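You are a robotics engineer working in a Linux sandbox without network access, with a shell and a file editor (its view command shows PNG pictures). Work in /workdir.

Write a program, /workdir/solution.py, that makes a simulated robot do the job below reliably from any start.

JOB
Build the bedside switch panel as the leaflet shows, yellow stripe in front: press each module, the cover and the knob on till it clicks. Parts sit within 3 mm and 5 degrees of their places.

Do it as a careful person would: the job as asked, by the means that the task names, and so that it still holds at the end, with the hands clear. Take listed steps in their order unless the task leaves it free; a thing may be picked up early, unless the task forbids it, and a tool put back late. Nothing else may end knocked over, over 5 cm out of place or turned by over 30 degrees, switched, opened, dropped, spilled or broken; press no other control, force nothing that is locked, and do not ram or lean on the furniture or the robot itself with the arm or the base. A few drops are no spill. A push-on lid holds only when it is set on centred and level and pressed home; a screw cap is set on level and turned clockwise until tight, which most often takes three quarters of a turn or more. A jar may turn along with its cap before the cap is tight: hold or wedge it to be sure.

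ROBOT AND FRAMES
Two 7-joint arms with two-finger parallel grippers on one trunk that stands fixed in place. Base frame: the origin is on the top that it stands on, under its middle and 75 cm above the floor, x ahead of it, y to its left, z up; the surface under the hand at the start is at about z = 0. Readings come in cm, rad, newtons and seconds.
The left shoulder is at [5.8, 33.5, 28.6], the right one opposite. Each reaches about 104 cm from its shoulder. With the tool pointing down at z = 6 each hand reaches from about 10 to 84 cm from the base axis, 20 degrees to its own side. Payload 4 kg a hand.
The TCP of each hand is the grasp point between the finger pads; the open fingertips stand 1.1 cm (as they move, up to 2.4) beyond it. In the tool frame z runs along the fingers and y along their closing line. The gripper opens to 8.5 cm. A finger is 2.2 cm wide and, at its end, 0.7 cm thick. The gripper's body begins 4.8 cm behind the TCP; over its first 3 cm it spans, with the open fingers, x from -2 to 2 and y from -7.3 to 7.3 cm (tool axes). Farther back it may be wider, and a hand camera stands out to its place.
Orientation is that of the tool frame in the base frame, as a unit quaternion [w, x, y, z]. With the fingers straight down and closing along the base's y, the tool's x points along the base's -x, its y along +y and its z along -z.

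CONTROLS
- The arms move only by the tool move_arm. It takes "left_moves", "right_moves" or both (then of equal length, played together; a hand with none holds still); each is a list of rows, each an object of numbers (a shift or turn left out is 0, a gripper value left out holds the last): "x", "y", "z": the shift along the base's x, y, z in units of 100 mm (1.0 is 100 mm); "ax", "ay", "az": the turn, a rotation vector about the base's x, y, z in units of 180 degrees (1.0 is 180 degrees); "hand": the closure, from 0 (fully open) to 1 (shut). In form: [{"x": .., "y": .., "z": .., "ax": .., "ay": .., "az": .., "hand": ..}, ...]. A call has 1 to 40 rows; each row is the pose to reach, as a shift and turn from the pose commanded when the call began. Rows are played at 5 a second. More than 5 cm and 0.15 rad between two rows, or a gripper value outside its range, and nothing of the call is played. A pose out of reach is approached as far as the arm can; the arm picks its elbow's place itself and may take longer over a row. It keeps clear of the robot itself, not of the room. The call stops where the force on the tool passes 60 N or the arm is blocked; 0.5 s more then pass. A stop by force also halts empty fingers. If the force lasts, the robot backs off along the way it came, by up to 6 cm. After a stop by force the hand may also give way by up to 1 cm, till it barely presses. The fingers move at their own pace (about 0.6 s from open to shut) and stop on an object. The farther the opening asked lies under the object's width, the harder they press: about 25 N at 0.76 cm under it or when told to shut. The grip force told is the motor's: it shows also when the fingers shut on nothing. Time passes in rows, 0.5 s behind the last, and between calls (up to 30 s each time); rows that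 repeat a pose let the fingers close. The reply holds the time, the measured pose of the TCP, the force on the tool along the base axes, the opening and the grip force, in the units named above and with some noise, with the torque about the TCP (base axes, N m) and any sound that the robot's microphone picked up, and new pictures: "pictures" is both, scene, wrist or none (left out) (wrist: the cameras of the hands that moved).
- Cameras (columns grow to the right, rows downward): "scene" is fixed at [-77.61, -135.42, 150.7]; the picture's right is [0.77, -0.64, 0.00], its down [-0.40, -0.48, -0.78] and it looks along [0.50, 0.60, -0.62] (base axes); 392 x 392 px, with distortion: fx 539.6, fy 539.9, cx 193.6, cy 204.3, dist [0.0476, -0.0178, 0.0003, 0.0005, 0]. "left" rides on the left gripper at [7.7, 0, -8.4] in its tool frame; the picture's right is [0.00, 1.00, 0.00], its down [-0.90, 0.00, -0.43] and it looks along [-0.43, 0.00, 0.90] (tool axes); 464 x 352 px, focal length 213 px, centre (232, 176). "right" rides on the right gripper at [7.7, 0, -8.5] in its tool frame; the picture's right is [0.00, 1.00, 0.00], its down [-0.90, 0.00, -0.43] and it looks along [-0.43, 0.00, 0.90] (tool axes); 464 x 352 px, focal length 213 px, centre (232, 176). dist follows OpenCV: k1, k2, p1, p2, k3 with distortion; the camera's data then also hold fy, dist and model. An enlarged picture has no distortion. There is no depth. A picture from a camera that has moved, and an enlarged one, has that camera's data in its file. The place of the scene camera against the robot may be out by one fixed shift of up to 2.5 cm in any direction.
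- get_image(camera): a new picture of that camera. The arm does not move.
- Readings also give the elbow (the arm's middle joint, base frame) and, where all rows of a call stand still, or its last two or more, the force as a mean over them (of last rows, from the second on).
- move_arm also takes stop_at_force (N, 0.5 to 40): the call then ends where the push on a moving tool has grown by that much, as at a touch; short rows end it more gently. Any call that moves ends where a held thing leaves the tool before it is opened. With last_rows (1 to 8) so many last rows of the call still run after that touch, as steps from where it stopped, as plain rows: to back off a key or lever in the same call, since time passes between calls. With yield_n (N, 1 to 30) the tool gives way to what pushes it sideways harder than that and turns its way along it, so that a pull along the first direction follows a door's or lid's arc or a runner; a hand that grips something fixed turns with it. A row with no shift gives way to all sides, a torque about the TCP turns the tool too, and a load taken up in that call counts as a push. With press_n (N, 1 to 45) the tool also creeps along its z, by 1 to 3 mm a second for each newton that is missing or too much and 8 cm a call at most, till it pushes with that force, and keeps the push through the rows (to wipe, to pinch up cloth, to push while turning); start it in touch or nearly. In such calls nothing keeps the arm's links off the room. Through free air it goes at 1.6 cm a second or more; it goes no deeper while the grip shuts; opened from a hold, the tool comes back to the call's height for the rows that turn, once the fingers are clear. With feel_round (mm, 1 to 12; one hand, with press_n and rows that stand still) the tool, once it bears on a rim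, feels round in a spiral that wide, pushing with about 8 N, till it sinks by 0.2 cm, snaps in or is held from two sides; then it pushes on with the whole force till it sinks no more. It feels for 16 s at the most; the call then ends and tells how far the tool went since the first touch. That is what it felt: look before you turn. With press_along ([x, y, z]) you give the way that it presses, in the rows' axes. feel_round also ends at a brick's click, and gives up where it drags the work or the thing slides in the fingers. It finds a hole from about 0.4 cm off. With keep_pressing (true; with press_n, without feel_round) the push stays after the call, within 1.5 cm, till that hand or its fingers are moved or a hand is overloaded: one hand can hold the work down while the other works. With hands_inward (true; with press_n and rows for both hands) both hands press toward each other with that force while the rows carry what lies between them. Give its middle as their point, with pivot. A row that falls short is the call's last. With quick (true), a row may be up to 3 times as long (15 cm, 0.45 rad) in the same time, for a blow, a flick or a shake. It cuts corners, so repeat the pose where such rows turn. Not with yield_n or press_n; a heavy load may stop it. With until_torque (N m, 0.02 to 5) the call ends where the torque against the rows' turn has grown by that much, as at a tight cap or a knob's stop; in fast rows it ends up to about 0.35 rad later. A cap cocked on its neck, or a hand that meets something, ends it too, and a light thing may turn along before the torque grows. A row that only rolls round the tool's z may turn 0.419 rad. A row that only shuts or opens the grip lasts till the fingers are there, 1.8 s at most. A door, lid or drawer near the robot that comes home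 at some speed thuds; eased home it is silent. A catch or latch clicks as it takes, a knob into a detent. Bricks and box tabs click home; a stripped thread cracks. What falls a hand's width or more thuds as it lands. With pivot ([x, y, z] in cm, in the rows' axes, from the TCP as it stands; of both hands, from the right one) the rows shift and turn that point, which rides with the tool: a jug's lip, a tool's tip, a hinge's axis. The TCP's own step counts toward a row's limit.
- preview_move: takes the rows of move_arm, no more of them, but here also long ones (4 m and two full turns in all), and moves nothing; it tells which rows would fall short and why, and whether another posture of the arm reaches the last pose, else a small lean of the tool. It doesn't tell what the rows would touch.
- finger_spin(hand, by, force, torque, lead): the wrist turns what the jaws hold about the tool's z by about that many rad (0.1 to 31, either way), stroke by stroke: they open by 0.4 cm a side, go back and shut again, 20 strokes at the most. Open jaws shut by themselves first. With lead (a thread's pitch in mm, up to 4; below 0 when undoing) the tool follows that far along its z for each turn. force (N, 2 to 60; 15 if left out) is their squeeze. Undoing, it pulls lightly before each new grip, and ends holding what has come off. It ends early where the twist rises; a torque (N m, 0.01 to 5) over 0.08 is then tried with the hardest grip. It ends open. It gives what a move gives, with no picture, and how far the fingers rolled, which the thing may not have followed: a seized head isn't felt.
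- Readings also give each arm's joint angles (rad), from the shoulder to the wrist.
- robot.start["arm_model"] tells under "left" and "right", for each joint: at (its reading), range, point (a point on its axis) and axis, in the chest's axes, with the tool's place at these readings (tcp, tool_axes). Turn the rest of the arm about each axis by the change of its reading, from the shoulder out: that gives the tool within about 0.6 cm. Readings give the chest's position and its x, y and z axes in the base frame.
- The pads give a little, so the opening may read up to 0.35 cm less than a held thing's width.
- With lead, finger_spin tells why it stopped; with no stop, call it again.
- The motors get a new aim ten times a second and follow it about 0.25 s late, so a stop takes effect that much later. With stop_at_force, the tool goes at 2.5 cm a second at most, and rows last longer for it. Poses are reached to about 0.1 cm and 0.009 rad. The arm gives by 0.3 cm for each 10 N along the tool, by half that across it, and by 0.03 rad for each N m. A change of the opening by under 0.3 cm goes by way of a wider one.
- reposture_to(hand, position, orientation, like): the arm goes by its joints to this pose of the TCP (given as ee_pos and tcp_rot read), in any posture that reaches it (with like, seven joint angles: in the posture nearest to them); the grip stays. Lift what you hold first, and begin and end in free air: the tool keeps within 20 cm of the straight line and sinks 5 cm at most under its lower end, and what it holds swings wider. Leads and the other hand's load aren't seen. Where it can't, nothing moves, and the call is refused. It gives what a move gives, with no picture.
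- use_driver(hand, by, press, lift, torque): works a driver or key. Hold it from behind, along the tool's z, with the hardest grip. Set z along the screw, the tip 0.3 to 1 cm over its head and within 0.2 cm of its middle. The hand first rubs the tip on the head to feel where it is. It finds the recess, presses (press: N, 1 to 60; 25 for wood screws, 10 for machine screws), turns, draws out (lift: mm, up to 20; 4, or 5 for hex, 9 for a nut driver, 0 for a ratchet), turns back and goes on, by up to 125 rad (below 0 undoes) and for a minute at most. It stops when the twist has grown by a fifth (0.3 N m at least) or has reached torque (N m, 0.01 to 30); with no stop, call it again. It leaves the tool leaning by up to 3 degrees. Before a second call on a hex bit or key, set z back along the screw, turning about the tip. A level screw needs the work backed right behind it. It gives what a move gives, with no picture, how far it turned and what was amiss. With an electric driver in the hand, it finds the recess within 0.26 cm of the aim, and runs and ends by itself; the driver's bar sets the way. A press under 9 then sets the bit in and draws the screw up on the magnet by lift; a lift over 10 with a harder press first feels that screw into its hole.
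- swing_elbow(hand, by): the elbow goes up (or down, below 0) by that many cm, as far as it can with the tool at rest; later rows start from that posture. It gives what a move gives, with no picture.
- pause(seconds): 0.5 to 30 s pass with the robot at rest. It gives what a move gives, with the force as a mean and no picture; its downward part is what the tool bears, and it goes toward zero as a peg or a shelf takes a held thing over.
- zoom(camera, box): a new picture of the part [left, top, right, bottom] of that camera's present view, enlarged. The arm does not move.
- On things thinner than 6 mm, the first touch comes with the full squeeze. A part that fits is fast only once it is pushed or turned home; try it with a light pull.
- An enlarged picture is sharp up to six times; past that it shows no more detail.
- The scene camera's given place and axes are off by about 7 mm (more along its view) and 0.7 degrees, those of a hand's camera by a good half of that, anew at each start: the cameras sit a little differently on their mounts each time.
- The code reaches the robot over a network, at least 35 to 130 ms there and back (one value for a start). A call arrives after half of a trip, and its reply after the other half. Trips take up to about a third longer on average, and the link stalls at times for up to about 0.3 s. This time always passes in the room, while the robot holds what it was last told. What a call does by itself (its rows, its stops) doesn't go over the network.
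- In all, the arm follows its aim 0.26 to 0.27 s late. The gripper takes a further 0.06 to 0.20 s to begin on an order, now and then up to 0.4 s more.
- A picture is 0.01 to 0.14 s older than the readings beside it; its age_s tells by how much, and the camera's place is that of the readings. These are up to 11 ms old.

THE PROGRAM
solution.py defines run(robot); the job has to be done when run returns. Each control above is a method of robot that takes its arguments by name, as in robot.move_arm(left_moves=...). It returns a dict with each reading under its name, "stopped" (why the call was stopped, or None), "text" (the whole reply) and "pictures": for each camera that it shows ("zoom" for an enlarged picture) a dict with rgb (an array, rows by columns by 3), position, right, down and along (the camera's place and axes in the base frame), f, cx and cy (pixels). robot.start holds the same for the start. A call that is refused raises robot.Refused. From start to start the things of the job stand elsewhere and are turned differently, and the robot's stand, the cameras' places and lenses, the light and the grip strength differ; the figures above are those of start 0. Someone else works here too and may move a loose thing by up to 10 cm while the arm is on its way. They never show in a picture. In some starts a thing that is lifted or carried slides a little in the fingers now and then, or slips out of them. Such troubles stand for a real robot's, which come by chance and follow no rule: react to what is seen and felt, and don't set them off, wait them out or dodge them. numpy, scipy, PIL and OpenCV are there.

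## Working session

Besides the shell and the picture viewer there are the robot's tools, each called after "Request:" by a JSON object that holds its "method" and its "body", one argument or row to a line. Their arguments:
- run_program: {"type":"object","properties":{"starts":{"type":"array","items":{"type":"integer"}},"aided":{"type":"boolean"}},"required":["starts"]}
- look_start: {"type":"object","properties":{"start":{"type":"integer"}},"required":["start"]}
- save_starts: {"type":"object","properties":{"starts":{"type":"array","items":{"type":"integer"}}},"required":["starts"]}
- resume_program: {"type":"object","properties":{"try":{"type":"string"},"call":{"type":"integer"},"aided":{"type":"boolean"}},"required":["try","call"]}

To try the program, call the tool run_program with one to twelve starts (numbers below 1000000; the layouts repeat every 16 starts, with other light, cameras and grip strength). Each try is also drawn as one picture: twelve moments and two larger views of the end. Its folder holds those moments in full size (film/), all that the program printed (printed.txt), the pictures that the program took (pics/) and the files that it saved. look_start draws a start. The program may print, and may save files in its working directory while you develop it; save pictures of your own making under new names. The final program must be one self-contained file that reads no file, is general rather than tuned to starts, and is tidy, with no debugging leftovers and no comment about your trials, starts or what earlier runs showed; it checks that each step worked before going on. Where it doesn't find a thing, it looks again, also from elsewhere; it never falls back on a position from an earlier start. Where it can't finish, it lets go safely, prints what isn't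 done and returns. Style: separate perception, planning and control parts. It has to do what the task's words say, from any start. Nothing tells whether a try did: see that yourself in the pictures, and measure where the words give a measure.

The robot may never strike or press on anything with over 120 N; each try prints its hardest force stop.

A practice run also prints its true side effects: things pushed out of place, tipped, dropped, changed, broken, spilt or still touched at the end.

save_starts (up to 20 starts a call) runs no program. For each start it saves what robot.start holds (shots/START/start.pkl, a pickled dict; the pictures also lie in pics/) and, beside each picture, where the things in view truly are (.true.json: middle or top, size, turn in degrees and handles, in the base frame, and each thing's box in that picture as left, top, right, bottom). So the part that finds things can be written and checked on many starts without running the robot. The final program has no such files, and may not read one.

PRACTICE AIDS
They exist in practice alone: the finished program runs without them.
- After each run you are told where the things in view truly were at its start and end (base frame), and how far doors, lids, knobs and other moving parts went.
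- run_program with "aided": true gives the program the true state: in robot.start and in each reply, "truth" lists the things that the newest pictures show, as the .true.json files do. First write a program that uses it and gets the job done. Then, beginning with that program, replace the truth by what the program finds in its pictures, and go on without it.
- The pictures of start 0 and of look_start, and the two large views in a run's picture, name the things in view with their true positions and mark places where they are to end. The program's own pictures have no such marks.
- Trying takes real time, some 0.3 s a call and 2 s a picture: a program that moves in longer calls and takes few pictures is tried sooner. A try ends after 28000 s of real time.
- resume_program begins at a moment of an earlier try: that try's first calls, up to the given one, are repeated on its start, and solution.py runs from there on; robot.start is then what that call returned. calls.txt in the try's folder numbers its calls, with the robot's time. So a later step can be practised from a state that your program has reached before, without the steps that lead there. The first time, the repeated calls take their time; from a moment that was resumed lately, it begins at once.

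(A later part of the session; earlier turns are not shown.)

```bash
cd /workdir && wc -l src/*.py && cat src/10_geometry.py src/20_kit.py
```

```text
  105 src/10_geometry.py
  286 src/20_kit.py
  411 src/30_perception.py
  267 src/40_planning.py
   82 src/50_control.py
  430 src/60_job.py
 1581 total
"""Builds the bedside switch panel as its leaflet shows, with the yellow stripe in front.

Lengths are in cm, forces in N, and poses are 4 x 4 matrices in the robot's base frame.
The parts of this file: geometry, the kit, perception, planning, control, the job.
"""
import itertools
import math
from dataclasses import dataclass, replace

import cv2
import numpy as np
from numpy.linalg import inv, norm
from scipy.spatial.transform import Rotation

# ======================================================================================
# Geometry
# ======================================================================================

X, Y, Z = np.eye(3)


def pose(position=(0, 0, 0), axes=np.eye(3)):
    T = np.eye(4)
    T[:3, :3], T[:3, 3] = axes, position
    return T


def shift(x=0.0, y=0.0, z=0.0):
    return pose((x, y, z))


def twist(motion):
    """The pose of a shift (first three numbers) and a rotation vector (last three)."""
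    return pose(motion[:3], cv2.Rodrigues(np.array(motion[3:], float))[0])


def turn(axis, degrees):
    return twist(np.r_[0, 0, 0, axis * math.radians(degrees)])


def apply(T, points):
    return np.asarray(points, float) @ T[:3, :3].T + T[:3, 3]


def rotation_between(A, B):
    return Rotation.from_matrix(B[:3, :3] @ A[:3, :3].T).as_rotvec()


def distance(A, B):
    return norm(A[:3, 3] - B[:3, 3])


def angle(A, B):
    return math.degrees(norm(rotation_between(A, B)))


def heading(T):
    return math.degrees(math.atan2(T[1, 0], T[0, 0]))


def tilt(T):
    return math.degrees(math.acos(np.clip(T[2, 2], -1, 1)))


def wrap(degrees):
    return (degrees + 180) % 360 - 180


def line(A, B, step=3.0):
    """Poses from A (left out) straight to B, in steps that the arm can follow."""
    spin, way = rotation_between(A, B), B[:3, 3] - A[:3, 3]
    count = max(1, math.ceil(max(norm(way) / step, norm(spin) / 0.12)))
    return [pose(A[:3, 3] + s * way, Rotation.from_rotvec(s * spin).as_matrix() @ A[:3, :3])
            for s in np.arange(1, count + 1) / count]


def box(centre, size, rounding=0.0):
    """A solid: its centre, its half sizes and a skin of that radius round it."""
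    return np.r_[centre, np.array(size) / 2, rounding]


def box_corners(solids):
    signs = np.array(list(itertools.product((-1, 1), repeat=3)))
    return (solids[:, None, :3] + signs * solids[:, None, 3:6]).reshape(-1, 3)


def box_distance(points, solids):
    """Distance of each point from the nearest solid, below zero inside it."""
    out = abs(points[:, None] - solids[:, :3]) - solids[:, 3:6]
    return (norm(np.maximum(out, 0), axis=2) + np.minimum(out.max(2), 0) - solids[:, 6]).min(1)


def behind(eye, points, solids):
    """Tells for each point whether a solid hides it from the eye."""
    ray = (points - eye)[:, None]
    ray = np.where(abs(ray) < 1e-9, 1e-9, ray)
    half = solids[:, 3:6] - 0.02
    low, high = (solids[:, :3] - half - eye) / ray, (solids[:, :3] + half - eye) / ray
    enter, leave = np.minimum(low, high).max(2), np.maximum(low, high).min(2)
    return ((enter < leave) & (enter < 1) & (leave > 0)).any(1)


DOWN = turn(Y, 180)


# ======================================================================================
# The kit, the leaflet's steps and the gripper
# ======================================================================================
# A part's own axes start under its middle: x runs along the row of modules from left to
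# right, y away from the yellow stripe, z up.

GRID_TOP, BOX_TOP, BOARD_TOP, RAIL_TOP = 3.5, 3.05, 0.8, 1.6
PLATE_BOTTOM, PLATE_TOP, SHAFT_TOP = 2.2, 3.3, 4.3
SLOTS = (-6.75, -3.375, -1.125, 1.125, 3.375, 6.75)
RIB_SPAN = 4.77         # over the outer faces of the two ribs next to the middle one

# The step in log(red, green, blue) from the surroundings into a marking.
PLAIN = (0.0, 0.0, 0.0)
DARK = (-1.0, -1.0, -1.0)
BRIGHT = (0.7, 0.7, 0.7)
AMBER = (-0.08, -0.38, -1.2)
WHITE_ON_RED = (0.15, 1.3, 1.4)


class Shape:
    """The edges that a camera sees of a part, and the solids that the part fills.

    Each edge point has a direction, the normals of the two faces that meet there, the way out of
    the part or marking, the colour step expected there, the marking's depth and the edge's radius.
    """

    def __init__(self, spacing):
        self.spacing = spacing
        self.edges = np.zeros((0, 20))
        self.solids = np.zeros((0, 7))

    points = property(lambda self: self.edges[:, 0:3])
    along = property(lambda self: self.edges[:, 3:6])
    faces = property(lambda self: (self.edges[:, 6:9], self.edges[:, 9:12]))
    out = property(lambda self: self.edges[:, 12:15])
    ink = property(lambda self: self.edges[:, 15:18])
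    depth = property(lambda self: self.edges[:, 18:19])
    radius = property(lambda self: self.edges[:, 19:20])
    marked = property(lambda self: self.depth[:, 0] > 0)
    corners = property(lambda self: box_corners(self.solids))

    def solid(self, centre, size):
        self.solids = np.vstack([self.solids, box(centre, size)])

    def edge(self, points, along, face_a, face_b, out, ink, depth=0.0, radius=0.0):
        rows = [np.r_[point, along, face_a, face_b, out, ink, depth, radius] for point in points]
        self.edges = np.vstack([self.edges] + rows)

    def straight(self, middle, along, length, *sides):
        spots = np.linspace(-length / 2, length / 2, max(2, round(length / self.spacing) + 1))
        self.edge(middle + spots[:, None] * along, along, *sides)

    def block(self, centre, size, ink=PLAIN, corner=0.25, radius=0.0, hole=False, levels=(-1, 1), posts=False):
        """The level edges of a block or of a hole through one, and its upright ones."""
        centre, half = np.array(centre, float), np.array(size) / 2
        for (along, across), side, level in itertools.product(((X, Y), (Y, X)), (-1, 1), levels):
            wall = (-side if hole else side) * across
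            self.straight(centre + half * (side * across + level * Z), along,
                          2 * (half @ along - corner), wall, level * Z, wall + level * Z, ink, 0.0, radius)
        for a, b in itertools.product((-X, X), (-Y, Y)) if posts else ():
            self.straight(centre + half * (a + b), Z, 2 * (half[2] - corner), a, b, a + b, ink, 0.0, radius)

    def patch(self, centre, size, ink):
        half = np.r_[size, 0] / 2
        for (along, across), side in itertools.product(((X, Y), (Y, X)), (-1, 1)):
            self.straight(centre + half * side * across, along, 2 * (half @ along - 0.12),
                          Z, -Z, side * across, ink, 0.22)

    def dot(self, centre, radius, ink):
        for out in ring(8):
            self.edge([centre + radius * out], np.cross(Z, out), Z, -Z, out, ink, min(radius, 0.22))

    def rim(self, height, radius, level):
        for out in ring(36):
            self.edge([height * Z + radius * out], np.cross(Z, out), out, level * Z, out + level * Z, PLAIN)

    def showing(self, T, eye):
        """Indices of the edge points that the eye sees of the shape at T, and how clear each should be.

        The light comes from above. So the outline of a face that looks upward is clear, and so is
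        its crease with a side, unless both are dark; any other outline is often lost in shadow.
        """
        eye = apply(inv(T), eye)
        first, second = (((eye - self.points) * normal).sum(1) > 0 for normal in self.faces)
        first_lit, second_lit = (np.maximum(normal @ T[2, :3], 0) for normal in self.faces)
        crease = first & second & (abs(first_lit - second_lit) > 0.5) & (self.ink[:, 0] >= 0)
        chosen = np.flatnonzero((first != second) | crease)
        chosen = chosen[~behind(eye, self.points[chosen], self.solids)]
        lit = np.maximum(first * first_lit, second * second_lit) > 0.5
        return chosen, np.select([crease, lit], [0.6, 1.0], 0.3)[chosen]

    def contour(self, chosen, eye):
        """The chosen edge points where the eye sees them: on a rounded edge that is further in."""
        points, (first, second) = self.points[chosen], (normal[chosen] for normal in self.faces)
        sight = eye - points
        shares = [abs((sight * normal).sum(1, keepdims=True)) for normal in (second, first)]
        crease = (sight * first).sum(1, keepdims=True) * (sight * second).sum(1, keepdims=True) > 0
        outward = np.where(crease, first + second, shares[0] * first + shares[1] * second)
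        return points + self.radius[chosen] * (outward / (norm(outward, axis=1, keepdims=True) + 1e-9) - first - second)

    def add(self, other, T, above=0.0):
        """Takes in another shape that stands at T, square to this one, and its edges above that height."""
        edges, solids = other.edges.copy(), other.solids
        edges[:, :15] = (edges[:, :15].reshape(-1, 3) @ T[:3, :3].T).reshape(-1, 15)
        edges[:, :3] += T[:3, 3]
        solids = np.c_[apply(T, solids[:, :3]), solids[:, 3:6] @ abs(T[:3, :3]).T, solids[:, 6]]
        self.edges, self.solids = np.vstack([self.edges, edges[edges[:, 2] > above]]), np.vstack([self.solids, solids])
        return self


def ring(count):
    angles = np.arange(count) * 2 * math.pi / count
    return np.c_[np.cos(angles), np.sin(angles), np.zeros(count)]


@dataclass(eq=False)
class Kind:
    name: str
    shape: Shape
    size: tuple             # of the piece that is seen from above and gripped; its top's height
    thickness: float = 0.0  # of that piece
    twins: tuple = (0,)     # the turns that leave the part as it is
    redness: tuple = (-0.4, 0.5)    # the range of log(red / blue) on its top
    level: float = BOARD_TOP        # the height at which it lies ready


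@dataclass(eq=False)
class Thing:
    kind: Kind
    pose: np.ndarray
    score: float = 1.0      # how clearly it was seen

    @property
    def corners(self):
        return apply(self.pose, self.kind.shape.corners)

    @property
    def centre(self):
        return apply(self.pose, self.kind.size[2] / 2 * Z)

    def distance(self, points):
        return box_distance(apply(inv(self.pose), points), self.kind.shape.solids)

    def overlaps(self, other):
        """Tells whether the two cover each other, seen from above."""
        outlines = [cv2.convexHull(thing.corners[:, :2].astype(np.float32)) for thing in (self, other)]
        return cv2.intersectConvexConvex(*outlines)[0] > 0.3 * min(cv2.contourArea(outline) for outline in outlines)


def make_frame():
    shape = Shape(0.45)
    grid_middle, grid_height = (GRID_TOP + BOX_TOP) / 2, GRID_TOP - BOX_TOP
    shape.block((0, 0, BOX_TOP / 2), (24.35, 9.35, BOX_TOP), BRIGHT, 0.9, levels=(1,))
    shape.block((0, 0, grid_middle), (21.2, 5.8, grid_height), DARK, 0.45)
    for slot in SLOTS:
        width = 4.22 if abs(slot) > 5 else 1.98
        shape.block((slot, 0, grid_middle), (width, 3.9, grid_height), DARK, 0.35, hole=True)
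    shape.patch((0, -4.05, BOX_TOP), (12.0, 0.8), AMBER)
    for side in (-1, 1):
        shape.solid((0, side * 2.425, grid_middle), (21.2, 0.95, grid_height))
        shape.solid((side * 9.73, 0, grid_middle), (1.74, 5.8, grid_height))
        shape.solid((0, side * 3.55, 1.5), (24.35, 2.25, 3.0))
        shape.solid((side * 10.9, 0, 1.5), (2.55, 9.35, 3.0))
    return Kind("frame", shape, (21.2, 5.8, GRID_TOP), grid_height, level=0.0)


def make_module(name, width, **traits):
    shape = Shape(0.25)
    plate = (0, 0, (PLATE_BOTTOM + PLATE_TOP) / 2), (width, 4.48, PLATE_TOP - PLATE_BOTTOM)
    body = (0, 0, PLATE_BOTTOM / 2), (width - 0.3, 3.81, PLATE_BOTTOM)
    shape.block(*plate, radius=0.11, posts=True)
    shape.block(*body, corner=0.4, radius=0.25, levels=(-1,), posts=True)
    shape.solid(*plate)
    shape.solid(*body)
    return Kind(name, shape, (width, 4.48, PLATE_TOP), PLATE_TOP - PLATE_BOTTOM, **traits)


def make_fan():
    kind = make_module("fan module", 4.44)
    for k in range(5):
        spot = apply(turn(Z, 190 - 50 * k), (1.8, 0, PLATE_TOP))
        kind.shape.dot(spot, 0.072 + 0.03 * k, DARK)
    kind.shape.solid((0, 0, (PLATE_TOP + SHAFT_TOP) / 2), (0.66, 0.66, SHAFT_TOP - PLATE_TOP))
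    return kind


def make_switch(name, window, **colour):
    kind = make_module(name, 2.19, **colour)
    kind.shape.patch((0, -1.35, 3.39), (1.0, 0.5), window)
    kind.shape.solid((0, 0.95, 3.4), (1.8, 1.9, 0.4))
    return kind


def make_charger():
    kind = make_module("charger module", 2.19, twins=(0, 180))
    for side in (-1, 1):
        kind.shape.patch((0, side * 0.9, PLATE_TOP), (1.3, 0.6), DARK)
    return kind


def make_socket():
    kind = make_module("three pin module", 4.44)
    for x, y, radius in ((0, 1.22, 0.39), (-0.95, -0.98, 0.29), (0.95, -0.98, 0.29)):
        kind.shape.dot(np.array([x, y, PLATE_TOP]), radius, DARK)
    return kind


def make_cover():
    shape = Shape(0.45)
    (length, width, height), (inner_length, inner_width) = (21.6, 5.9, 1.0), (18.2, 4.55)
    shape.block((0, 0, height / 2), (length, width, height), corner=0.5)
    shape.block((0, 0, height / 2), (inner_length, inner_width, height), corner=0.4, hole=True)
    for side in (-1, 1):
        shape.solid((0, side * (width + inner_width) / 4, height / 2), (length, (width - inner_width) / 2, height))
        shape.solid((side * (length + inner_length) / 4, 0, height / 2), ((length - inner_length) / 2, width, height))
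    return Kind("cover", shape, (length, width, height), height, (0, 180), (0.05, 1.2), RAIL_TOP)


def make_knob():
    shape = Shape(0.25)
    shape.rim(1.6, 1.22, 1)
    shape.rim(0.0, 1.28, -1)
    for out in ring(24):
        shape.straight(1.28 * out + 0.8 * Z, Z, 1.1, apply(turn(Z, -7.5), out), apply(turn(Z, 7.5), out), out, PLAIN)
    shape.solid((0, 0, 0.8), (1.7, 1.7, 1.6))
    shape.solid((0, 0, 0.8), (2.35, 0.6, 1.6))
    shape.solid((0, 0, 0.8), (0.6, 2.35, 1.6))
    return Kind("knob", shape, (2.6, 2.6, 1.6), 1.6, tuple(range(0, 360, 30)))


FRAME, COVER, KNOB = make_frame(), make_cover(), make_knob()
FAN, CHARGER, SOCKET = make_fan(), make_charger(), make_socket()
LIGHT = make_switch("light module", AMBER)
PRIVACY = make_switch("privacy module", WHITE_ON_RED, redness=(0.6, 4.0))


@dataclass(eq=False)
class Step:
    kind: Kind
    home: np.ndarray        # the part's pose in the frame's axes
    entry: float            # how far above its home it meets what guides it


MODULE_HOME = GRID_TOP - PLATE_BOTTOM
LEAFLET = [Step(kind, shift(slot, 0, MODULE_HOME), PLATE_BOTTOM)
           for kind, slot in zip((FAN, LIGHT, LIGHT, PRIVACY, CHARGER, SOCKET), SLOTS)]
LEAFLET += [Step(COVER, shift(0, 0, GRID_TOP), PLATE_TOP - PLATE_BOTTOM),
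            Step(KNOB, shift(SLOTS[0], 0, MODULE_HOME + PLATE_TOP), SHAFT_TOP - PLATE_TOP)]
FRONT = -90.0           # the frame's heading when its stripe faces the robot


def panel(steps):
    """The frame with the parts of these steps on it."""
    shape = Shape(FRAME.shape.spacing).add(FRAME.shape, np.eye(4))
    for step in steps:
        shape.add(step.kind.shape, step.home, GRID_TOP + 0.1)
    return replace(FRAME, shape=shape)


FULL_GAP, FINGER_WIDTH, FINGER_END = 8.5, 2.2, 0.75


def fingertip(gap):
    """How far the fingertips stand beyond the TCP; they swing on links of 5.7 cm."""
    return math.sqrt(5.7 ** 2 - (gap / 2 - 0.6) ** 2) - 3.28


def hand_solids(gap):
    """What of the fingers and the palm may hide things from the hand's camera, in the tool's axes."""
    tip = fingertip(gap)
    fingers = [box((0, side * (gap / 2 + out), tip - back), size) for side in (-1, 1)
               for out, back, size in ((0.7, 2.0, (2.6, 1.7, 4.3)), (1.2, 6.0, (4.0, 4.4, 4.4)))]
    return np.array(fingers + [box((0, 0, -6.2), (4.2, 8.0, 3.0))])


def hand_balls(gap):
    """The hand, its camera and the wrist as balls (x, y, z, radius) in the tool's axes."""
    tip, half = fingertip(gap), FINGER_WIDTH / 2
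    balls = [(0, 0, -8.5, 4.0), (7.7, 0, -10.0, 3.0)] + [(0, 0, z, 4.7) for z in (-14, -20, -26, -31)]
    for side in (-1, 1):
        balls += [(x, side * (gap / 2 + y), tip - z, 0.0) for x in np.linspace(-half, half, 5)
                  for y in (0, FINGER_END) for z in (0, 0.9, 1.8, 3.0)]
        balls += [(0, side * (gap / 2 + 1.2), tip - 5.0, 1.6), (0, side * (0.3 * gap + 2.7), -6.3, 2.1)]
    return np.array(balls)
```

```bash
cd /workdir && cat src/30_perception.py
```

```text
# ======================================================================================
# Perception
# ======================================================================================

SEARCH_AREA = np.array([(4.0, -62.0), (48.0, 62.0)])
LIKELY, SURE = 0.5, 0.62    # the likeness that is worth a closer look, and the one that settles it
# How far (cm, rad) a fit may move a part along and about its axes.
ON_A_LEVEL = (2, 2, 0, 0, 0, 0.5)
ANY_HEIGHT = (2, 2, 1, 0.01, 0.01, 0.5)
ANY_WAY = (1, 1, 1, 0.3, 0.3, 0.3)
IN_THE_PANEL = (0.05, 0.05, 0.5, 0.01, 0.01, 0.02)
IN_THE_HAND = (1, 0.1, 0.5, 0.005, 0.2, 0.02)


def camera_pose(picture):
    axes = np.array([picture["right"], picture["down"], picture["along"]]).T
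    return pose(picture["position"], Rotation.from_matrix(axes).as_matrix())


class View:
    """A picture from a hand's camera, with the pose and the opening of that hand."""

    def __init__(self, picture, tool, gap, correction):
        self.given, self.correction = camera_pose(picture), correction
        self.focal, self.centre = picture["f"], np.array([picture["cx"], picture["cy"]])
        self.image = cv2.GaussianBlur(picture["rgb"].astype(np.float32), (0, 0), 0.7)
        self.tool, self.gap = tool, gap

    @property
    def camera(self):
        return self.given @ self.correction

    @property
    def eye(self):
        return self.camera[:3, 3]

    def project(self, points):
        seen = apply(inv(self.camera), points)
        return self.centre + self.focal * seen[..., :2] / np.maximum(seen[..., 2:], 0.1)

    def scale(self, point):
        """Pixels to the centimetre at the point."""
        return self.focal / max(apply(inv(self.camera), point)[2], 1.0)

    def contains(self, pixels):
        return ((pixels > 3) & (pixels < np.array(self.image.shape[1::-1]) - 3)).all(-1)

    def sample(self, pixels):
        where = (pixels - 0.5).astype(np.float32).reshape(len(pixels), -1, 2)
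        colours = cv2.remap(self.image, where, None, cv2.INTER_LINEAR, borderMode=cv2.BORDER_REPLICATE)
        return colours.reshape(pixels.shape[:-1] + (3,))

    def from_above(self, height, density, area=SEARCH_AREA):
        """An area at that height redrawn as a plan: its places, their log colours and which are in good view."""
        xs, ys = (np.arange(low, high, 1 / density) for low, high in area.T)
        places = np.dstack(np.broadcast_arrays(xs[None, :], ys[:, None], height))
        pixels = self.project(places)
        steep = self.eye[2] - height > 0.42 * norm(places - self.eye, axis=2)
        return places, np.log(self.sample(pixels) + 10), self.contains(pixels) & steep

    def unhidden(self, points, things):
        """Tells for each point whether it is in the picture, and not behind a finger or one of the things."""
        clear = self.contains(self.project(points))
        for solids, T in [(hand_solids(self.gap), self.tool)] + [(t.kind.shape.solids, t.pose) for t in things]:
            clear &= ~behind(apply(inv(T), self.eye), apply(inv(T), points), solids)
        return clear


# ---- fitting a shape to the edges in pictures ----------------------------------------

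@dataclass(eq=False)
class Match:
    """Where a view shows the chosen edge points of a shape."""
    view: View
    chosen: np.ndarray
    points: np.ndarray
    worth: np.ndarray
    pixels: np.ndarray
    normal: np.ndarray
    strength: np.ndarray

    def misses(self, T):
        return ((self.view.project(apply(T, self.points)) - self.pixels) * self.normal).sum(1)


def visible_edges(view, shape, T, others):
    chosen, worth = shape.showing(T, view.eye)
    clear = view.unhidden(apply(T, shape.points[chosen]), others)
    return chosen[clear], worth[clear]


def match_edges(view, shape, T, reach, others):
    """Looks across each visible edge, within reach (cm), for the step in colour."""
    chosen, worth = visible_edges(view, shape, T, others)
    points = shape.contour(chosen, apply(inv(T), view.eye))
    if not len(chosen):
        return Match(view, chosen, points, worth, np.zeros((0, 2)), np.zeros((0, 2)), worth)
    pixels = view.project(apply(T, points))
    along = view.project(apply(T, points + 0.01 * shape.along[chosen])) - pixels
    along /= norm(along, axis=1, keepdims=True) + 1e-12
    outward = view.project(apply(T, points + 0.01 * shape.out[chosen])) - pixels
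    normal = along[:, ::-1] * (-1, 1)
    normal *= np.where((outward * normal).sum(1, keepdims=True) < 0, -1, 1)

    span = max(2, round(reach * view.scale(T[:3, 3])))
    offsets = np.arange(-span - 2, span + 3.0)
    profile = view.sample(pixels[:, None, None] + offsets[:, None, None] * normal[:, None, None]
                          + np.array([[-1.0], [0.0], [1.0]]) * along[:, None, None]).mean(2)
    steps = profile[:, :-2] - profile[:, 2:]
    size = norm(steps, axis=2)
    ink = shape.ink[chosen]
    right_way = (steps * ink[:, None]).sum(2) >= 0.4 * size * norm(ink, axis=1, keepdims=True)
    peaks = (size[:, 1:-1] >= size[:, :-2]) & (size[:, 1:-1] > size[:, 2:]) & right_way[:, 1:-1]
    score = peaks * np.sqrt(size[:, 1:-1]) * np.exp(-0.7 * (offsets[2:-2] / span) ** 2)
    rows, best = np.arange(len(chosen)), score.argmax(1)
    before, top, after = (size[rows, best + k] for k in range(3))
    offset = offsets[2 + best] + np.clip(0.5 * (before - after) / np.minimum(before - 2 * top + after, -1e-6), -0.5, 0.5)
    strength = np.clip((top - 4) / 14, 0, 1) * (score[rows, best] > 0)
    return Match(view, chosen, points, worth, pixels + offset[:, None] * normal, normal, strength)


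def align_edges(views, shape, place, slack, reach, others=()):
    """Finds the numbers, each near zero by its slack, for which place(numbers) puts the shape on its edges."""
    slack = np.array(slack, float)
    numbers, free = np.zeros(len(slack)), np.eye(len(slack))[slack > 0]
    prior = 1 / slack[slack > 0] ** 2

    def misses(trial):
        T = place(trial)
        return np.concatenate([match.misses(T) for match in matches])

    for share in (1, 0.6, 0.3, 0.15, 0.1):
        T = place(numbers)
        matches = [match_edges(view, shape, T, share * reach, others) for view in views]
        weight = np.concatenate([match.worth * match.strength for match in matches])
        tolerance = np.concatenate([np.full(len(match.chosen), max(0.7, 0.4 * share * reach * match.view.scale(T[:3, 3])))
                                    for match in matches])
        miss = misses(numbers)
        slope = np.stack([(misses(numbers + 1e-4 * unit) - miss) / 1e-4 for unit in free], 1)
        change = np.zeros(len(free))
        for _ in range(4):
            trust = weight / (1 + ((miss + slope @ change) / tolerance) ** 2) ** 2 / tolerance ** 2
            change = -np.linalg.solve(slope.T @ (trust[:, None] * slope) + np.diag(prior),
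                                      slope.T @ (trust * miss) + prior * (free @ numbers))
        numbers = numbers + change @ free
    return place(numbers)


def fit(views, shape, T, slack, reach=0.4, others=(), pivot=None):
    """The pose near T at which the shape fits the views; slack counts along the pivot's axes."""
    pivot = T if pivot is None else pivot
    rest = inv(pivot) @ T
    return align_edges(views, shape, lambda motion: pivot @ twist(motion) @ rest, slack, reach, others)


def markings_seen(view, shape, T, chosen):
    """Tells for each of the chosen points of markings whether the view shows its step in colour."""
    points, margin = shape.points[chosen], max(0.18, 1.5 / view.scale(T[:3, 3]))
    inside, outside = (view.sample(view.project(apply(T, points + by * shape.out[chosen])))
                       for by in (-shape.depth[chosen], margin))
    step, ink = np.log((inside + 10) / (outside + 10)), shape.ink[chosen]
    agreement = (step * ink).sum(1) / norm(ink, axis=1)
    return (agreement > 0.84 * norm(step, axis=1)) & (agreement > 0.12 * norm(ink, axis=1))


def likeness(views, shape, T, others=()):
    """From 0 to 1: the share of the edges that is there; less if one direction or the markings lack."""
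    edges, marks = [], []
    for view in views:
        match, scale = match_edges(view, shape, T, 0.08, others), view.scale(T[:3, 3])
        hit = (abs(match.misses(T)) < max(1.0, 0.05 * scale)) & (match.strength > 0.1)
        marked, sight = shape.marked[match.chosen], apply(inv(T), view.eye) - shape.points[match.chosen]
        plain = marked & (sight[:, 2] > 0.4 * norm(sight, axis=1))
        worth = np.where(marked, 1.5 * (plain & (shape.depth[match.chosen, 0] * scale > 2.5)), match.worth)
        edges.append(np.c_[hit, worth, abs(shape.along[match.chosen, :2]) > 0.7])
        marks += list(markings_seen(view, shape, T, match.chosen[plain])) if plain.any() else []
    hit, worth, *directions = np.vstack(edges).T
    if worth.sum() < 12:
        return 0.0
    shares = [np.average(hit, weights=worth * group) + 0.2 for group in directions if worth @ group > 6]
    shares += [np.mean(marks) + 0.2] if len(marks) > 5 else []
    return min([np.average(hit, weights=worth)] + shares)


def right_colour(views, kind, T, others=()):
    """Tells whether the faces of the part's main piece have its colour, just inside their edges."""
    shape, colours = kind.shape, []
    main = (shape.points[:, 2] > kind.size[2] - kind.thickness - 0.01) & ~shape.marked
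    for view in views:
        eye = apply(inv(T), view.eye)
        for face, other_face in (shape.faces, shape.faces[::-1]):
            probes, sight = shape.points - 0.25 * other_face, eye - shape.points
            probes = probes[main & ((sight * face).sum(1) > 0.4 * norm(sight, axis=1))]
            probes = apply(T, probes[~behind(eye, probes, shape.solids)])
            probes = probes[view.unhidden(probes, others)]
            colours += list(view.sample(view.project(probes)) + 10) if len(probes) else []
    redness = [math.log(red / blue) for red, _, blue in colours]
    return not redness or kind.redness[0] < np.median(redness) < kind.redness[1]


# ---- finding parts -------------------------------------------------------------------

class EdgeMap:
    """How strongly edges of each direction show in a view, redrawn as a plan at some height."""

    BINS = 12

    def __init__(self, view, height, density, known=()):
        self.eye, self.height, self.density = view.eye, height, density
        places, _, valid = view.from_above(height, 1)
        seen = places[valid][:, :2] if valid.any() else SEARCH_AREA
        self.origin = seen.min(0) - 1
        _, colours, valid = view.from_above(height, 3 * density, np.array([self.origin, seen.max(0) + 1]))
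        colours = cv2.GaussianBlur(colours, (0, 0), 1.2)
        gx, gy = (cv2.Sobel(colours, cv2.CV_32F, *order, scale=3 / 8) for order in ((1, 0), (0, 1)))
        even, odd, power = (field.sum(2) for field in (gx * gx - gy * gy, 2 * gx * gy, gx * gx + gy * gy))
        gain = cv2.erode(valid.astype(np.uint8), np.ones((7, 7))) / (power + 0.16 ** 2)
        doubled = 2 * math.pi * np.arange(self.BINS) / self.BINS
        maps = [np.maximum(-even * math.cos(a) - odd * math.sin(a), 0) * gain for a in doubled]
        self.maps = np.array([cv2.dilate(m * m, np.ones((3, 3)))[::3, ::3] for m in maps], np.float32)
        for thing in known:
            shape = thing.kind.shape
            self.erase(*self.trace(shape, thing.pose, visible_edges(view, shape, thing.pose, known)[0]))
        self.maps = np.array([np.maximum(m, 0.7 * cv2.dilate(m, np.ones((3, 3)))) for m in self.maps])

    def cells(self, points):
        rays = points - self.eye
        return (self.eye[:2] + rays[..., :2] * (self.height - self.eye[2]) / rays[..., 2:] - self.origin) * self.density

    def bins(self, directions):
        return np.rint(np.arctan2(directions[:, 1], directions[:, 0]) / math.pi * self.BINS).astype(int) % self.BINS

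    def trace(self, shape, T, chosen):
        cells = self.cells(apply(T, shape.points[chosen]))
        return cells, self.bins(self.cells(apply(T, shape.points[chosen] + 0.01 * shape.along[chosen])) - cells)

    def index(self, cells, bins):
        columns, rows = np.moveaxis(np.clip(np.rint(cells).astype(int), 0, np.array(self.maps.shape[:0:-1]) - 1), -1, 0)
        return bins % self.BINS, rows, columns

    def erase(self, cells, bins):
        for dx, dy, dbin in itertools.product((-1, 0, 1), (-1, 0, 1), range(-2, 3)):
            self.maps[self.index(cells + (dx, dy), bins + dbin)] *= 0.5

    def support(self, shape, T, offsets):
        """How well the shape's edges are borne out at T, shifted by each of the offsets."""
        chosen, _ = shape.showing(T, self.eye)
        cells = self.cells(apply(T, shape.points[chosen]) + offsets[:, None])
        return self.maps[self.index(cells, self.trace(shape, T, chosen)[1])].mean(1)

    def peaks(self, points, along, yaws, count):
        """The best places and yaws for a flat figure of edge points: score, place, yaw."""
        pad = math.ceil(norm(points[:, :2], axis=1).max() * self.density) + 1
        maps, (_, rows, columns) = np.pad(self.maps, ((0, 0), (pad, pad), (pad, pad))), self.maps.shape
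        scores = np.zeros((len(yaws), rows, columns), np.float32)
        for score, yaw in zip(scores, yaws):
            cells = np.rint(apply(turn(Z, yaw), points)[:, :2] * self.density).astype(int) + pad
            for (column, row), k in zip(cells, self.bins(apply(turn(Z, yaw), along))):
                score += maps[k, row:row + rows, column:column + columns]
        best = scores.max(0) / len(points)
        tops = np.argwhere((best >= cv2.dilate(best, np.ones((5, 5)))) & (best > 0.15))
        tops = sorted(tops, key=lambda top: -best[tuple(top)])[:count]
        return [(best[row, column], np.r_[self.origin + np.array([column, row]) / self.density, self.height],
                 yaws[scores[:, row, column].argmax()]) for row, column in tops]


def search_steps(kind):
    """Cells to the centimetre and the step in yaw that suit a part's size."""
    return (3, 3.0) if kind.size[0] > 10 else (6, 10.0)


def look_alikes(kind):
    """The turns that leave the part's outline as it is, but not its markings."""
    return [yaw for yaw in ((0, 90, 180, 270) if abs(kind.size[0] - kind.size[1]) < 0.2 else (0, 180))
            if yaw == 0 or kind.shape.marked.any() and yaw not in kind.twins]


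def clearest(things):
    """The things that overlap no clearer one, the clearest first."""
    kept = []
    for thing in sorted(things, key=lambda thing: -thing.score):
        if not any(thing.overlaps(other) for other in kept):
            kept.append(thing)
    return kept


def find_upright(view, kind, boards=(), others=()):
    """The parts of a kind that stand upright on a board or on the table, the clearest first."""
    shape, top, (density, yaw_step) = kind.shape, kind.size[2], search_steps(kind)
    chosen, _ = shape.showing(np.eye(4), 1e3 * Z)
    chosen = chosen[abs(shape.points[chosen, 2] - top) < 0.5]
    edges, found = EdgeMap(view, kind.level + top, density), []
    yaws = np.arange(0, 360 / len(kind.twins), yaw_step)
    for _, place, yaw in edges.peaks(shape.points[chosen], shape.along[chosen], yaws, 8):
        if all(board.distance([np.r_[place[:2], BOARD_TOP / 2]])[0] > 0 for board in boards):
            ray = view.eye - place
            place = place - kind.level * ray / ray[2]
        for extra, reach in itertools.product(look_alikes(kind), (0.45, 0.25)):
            T = pose(place - top * Z) @ turn(Z, yaw + extra)
            T = fit([view], shape, T, ANY_HEIGHT if kind is COVER else ON_A_LEVEL, reach, others)
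            if view.contains(view.project(T[:3, 3])) and right_colour([view], kind, T, others):
                found.append(Thing(kind, T, likeness([view], shape, T, others)))
    return clearest([thing for thing in found if thing.score > LIKELY])


def track_frame(views, frame, others=()):
    """The frame where it fits the views best: at its old pose, or in the first view as far as it may have been moved."""
    def refit(T):
        T = fit(views, frame.kind.shape, T, ON_A_LEVEL, others=others)
        return Thing(frame.kind, T, likeness(views, frame.kind.shape, T, others))

    options = [refit(frame.pose)]
    if options[0].score < 0.75:
        options += [refit(thing.pose) for thing in find_upright(views[0], frame.kind, others=others)
                    if distance(thing.pose, frame.pose) < 14]
    return max(options, key=lambda option: option.score)


def tumbles(kind):
    """Tilts of a part about 20 degrees apart; with yaws they cover the ways it can lie."""
    for degrees in range(0, 61 if kind is COVER else 181, 20):
        count = 1 if kind is KNOB else max(1, round(9 * math.sin(math.radians(degrees)) / 2) * 2)
        for way in np.arange(count) * 180 / count:
            yield turn(X, degrees) @ turn(Z, way) @ shift(z=-kind.size[2] / 2)


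def find_fallen(views, kind, known):
    """Parts of a kind that lie in any way among the known things, from views from several places."""
    shape, (density, yaw_step) = kind.shape, search_steps(kind)
    maps, guesses = [EdgeMap(view, 2.5, density, known) for view in views], []
    for lie in tumbles(kind):
        chosen, _ = shape.showing(lie, 1e3 * Z)
        chosen = chosen[~shape.marked[chosen] & (abs(shape.along[chosen] @ lie[2, :3]) < 0.9)]
        figure = apply(lie, shape.points[chosen]), shape.along[chosen] @ lie[:3, :3].T
        for _, place, yaw in maps[0].peaks(*figure, np.arange(0, 360, yaw_step), 4):
            ray = maps[0].eye - place
            T = pose(place) @ twist(np.r_[0, 0, 0, np.cross(Z, ray / norm(ray))]) @ turn(Z, yaw) @ lie
            lifts = np.arange(-0.3, 6.5, 0.2) - Thing(kind, T).corners[:, 2].min()
            offsets = lifts[:, None] * ray / ray[2]
            support = np.mean([edges.support(shape, T, offsets) for edges in maps], 0)
            guesses.append((support.max(), pose(offsets[support.argmax()]) @ T))

    def free(T):
        return all(other.distance(apply(T, shape.points)).min() > -0.6 for other in known)

    found, middle = [], shift(z=kind.size[2] / 2)
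    guesses = [T for _, T in sorted(guesses, key=lambda guess: -guess[0]) if free(T) and right_colour(views, kind, T, known)]
    for T in guesses[:24]:
        for reach in (0.5, 0.3):
            T = fit(views, shape, T, ANY_WAY, reach, known, T @ middle)
        for T in [T @ turn(Z, extra) for extra in look_alikes(kind) if free(T)]:
            found.append(Thing(kind, T, likeness(views, shape, T, known)))
    return clearest([thing for thing in found if thing.score > LIKELY])


def find_boards(views):
    """The blue boards on which the parts lie ready."""
    density, mask = 3, 0
    for view in views:
        places, colours, valid = view.from_above(BOARD_TOP, density)
        blueness = colours[..., 2] - colours[..., 0]
        mask = mask | (valid & (blueness > np.percentile(blueness[valid], 97) - 0.25)).astype(np.uint8)
    mask = cv2.morphologyEx(mask, cv2.MORPH_OPEN, np.ones((2, 2)))
    count, labels = cv2.connectedComponents(cv2.dilate(mask, np.ones((3 * density, 3 * density))))
    boards = []
    for label in range(1, count):
        points = places[(labels == label) & (mask > 0)][:, :2].astype(np.float32)
        if len(points) > 90 * density ** 2:
            (x, y), size, yaw = cv2.minAreaRect(points)
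            shape = Shape(1)
            shape.solid((0, 0, BOARD_TOP / 2), (*size, BOARD_TOP))
            boards.append(Thing(Kind("board", shape, (*size, BOARD_TOP)), shift(x, y) @ turn(Z, yaw)))
    return boards


def calibrate(views, frame_pose):
    """The error of a camera's mount and the frame's pose, from views of the frame from several sides."""
    def place(numbers):
        for view in views:
            view.correction = known @ twist(numbers[:6])
        return frame_pose @ twist(numbers[6:])

    for reach in (1.2, 0.4):
        known = views[0].correction
        frame_pose = align_edges(views, FRAME.shape, place, (0.3,) * 3 + (0.006,) * 3 + ON_A_LEVEL, reach)
    return views[0].correction, frame_pose


def measure_held(views, held):
    """The part in the fingers as it is seen; it was held as given, but may have slid."""
    shape, pivot = held.kind.shape, views[0].tool @ shift(z=fingertip(views[0].gap) - 0.4)
    best, best_merit = None, -math.inf
    for x, z, degrees in itertools.product((0, -0.6, 0.6), (0, 0.5), (0, -14, 14, -28, 28)):
        T = pivot @ shift(x, 0, z) @ turn(Y, degrees) @ inv(pivot) @ held.pose
        T = fit(views, shape, T, IN_THE_HAND, 0.3, pivot=pivot)
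        seen = Thing(held.kind, T, likeness(views, shape, T))
        merit = seen.score - 0.08 * norm(seen.centre - held.centre) - 0.004 * angle(T, held.pose)
        if merit > best_merit:
            best, best_merit = seen, merit
        if best_merit > 0.82:
            break
    return best


def measure_placed(views, step, frame):
    """The part of a step as it is seen in its place on the frame, at home or standing higher."""
    poses = [fit(views, step.kind.shape, frame.pose @ shift(z=lift) @ step.home, IN_THE_PANEL, 0.25, [frame])
             for lift in np.arange(0, step.entry + 0.1, 0.45)]
    return clearest([Thing(step.kind, T, likeness(views, step.kind.shape, T, [frame])) for T in poses])[0]
```

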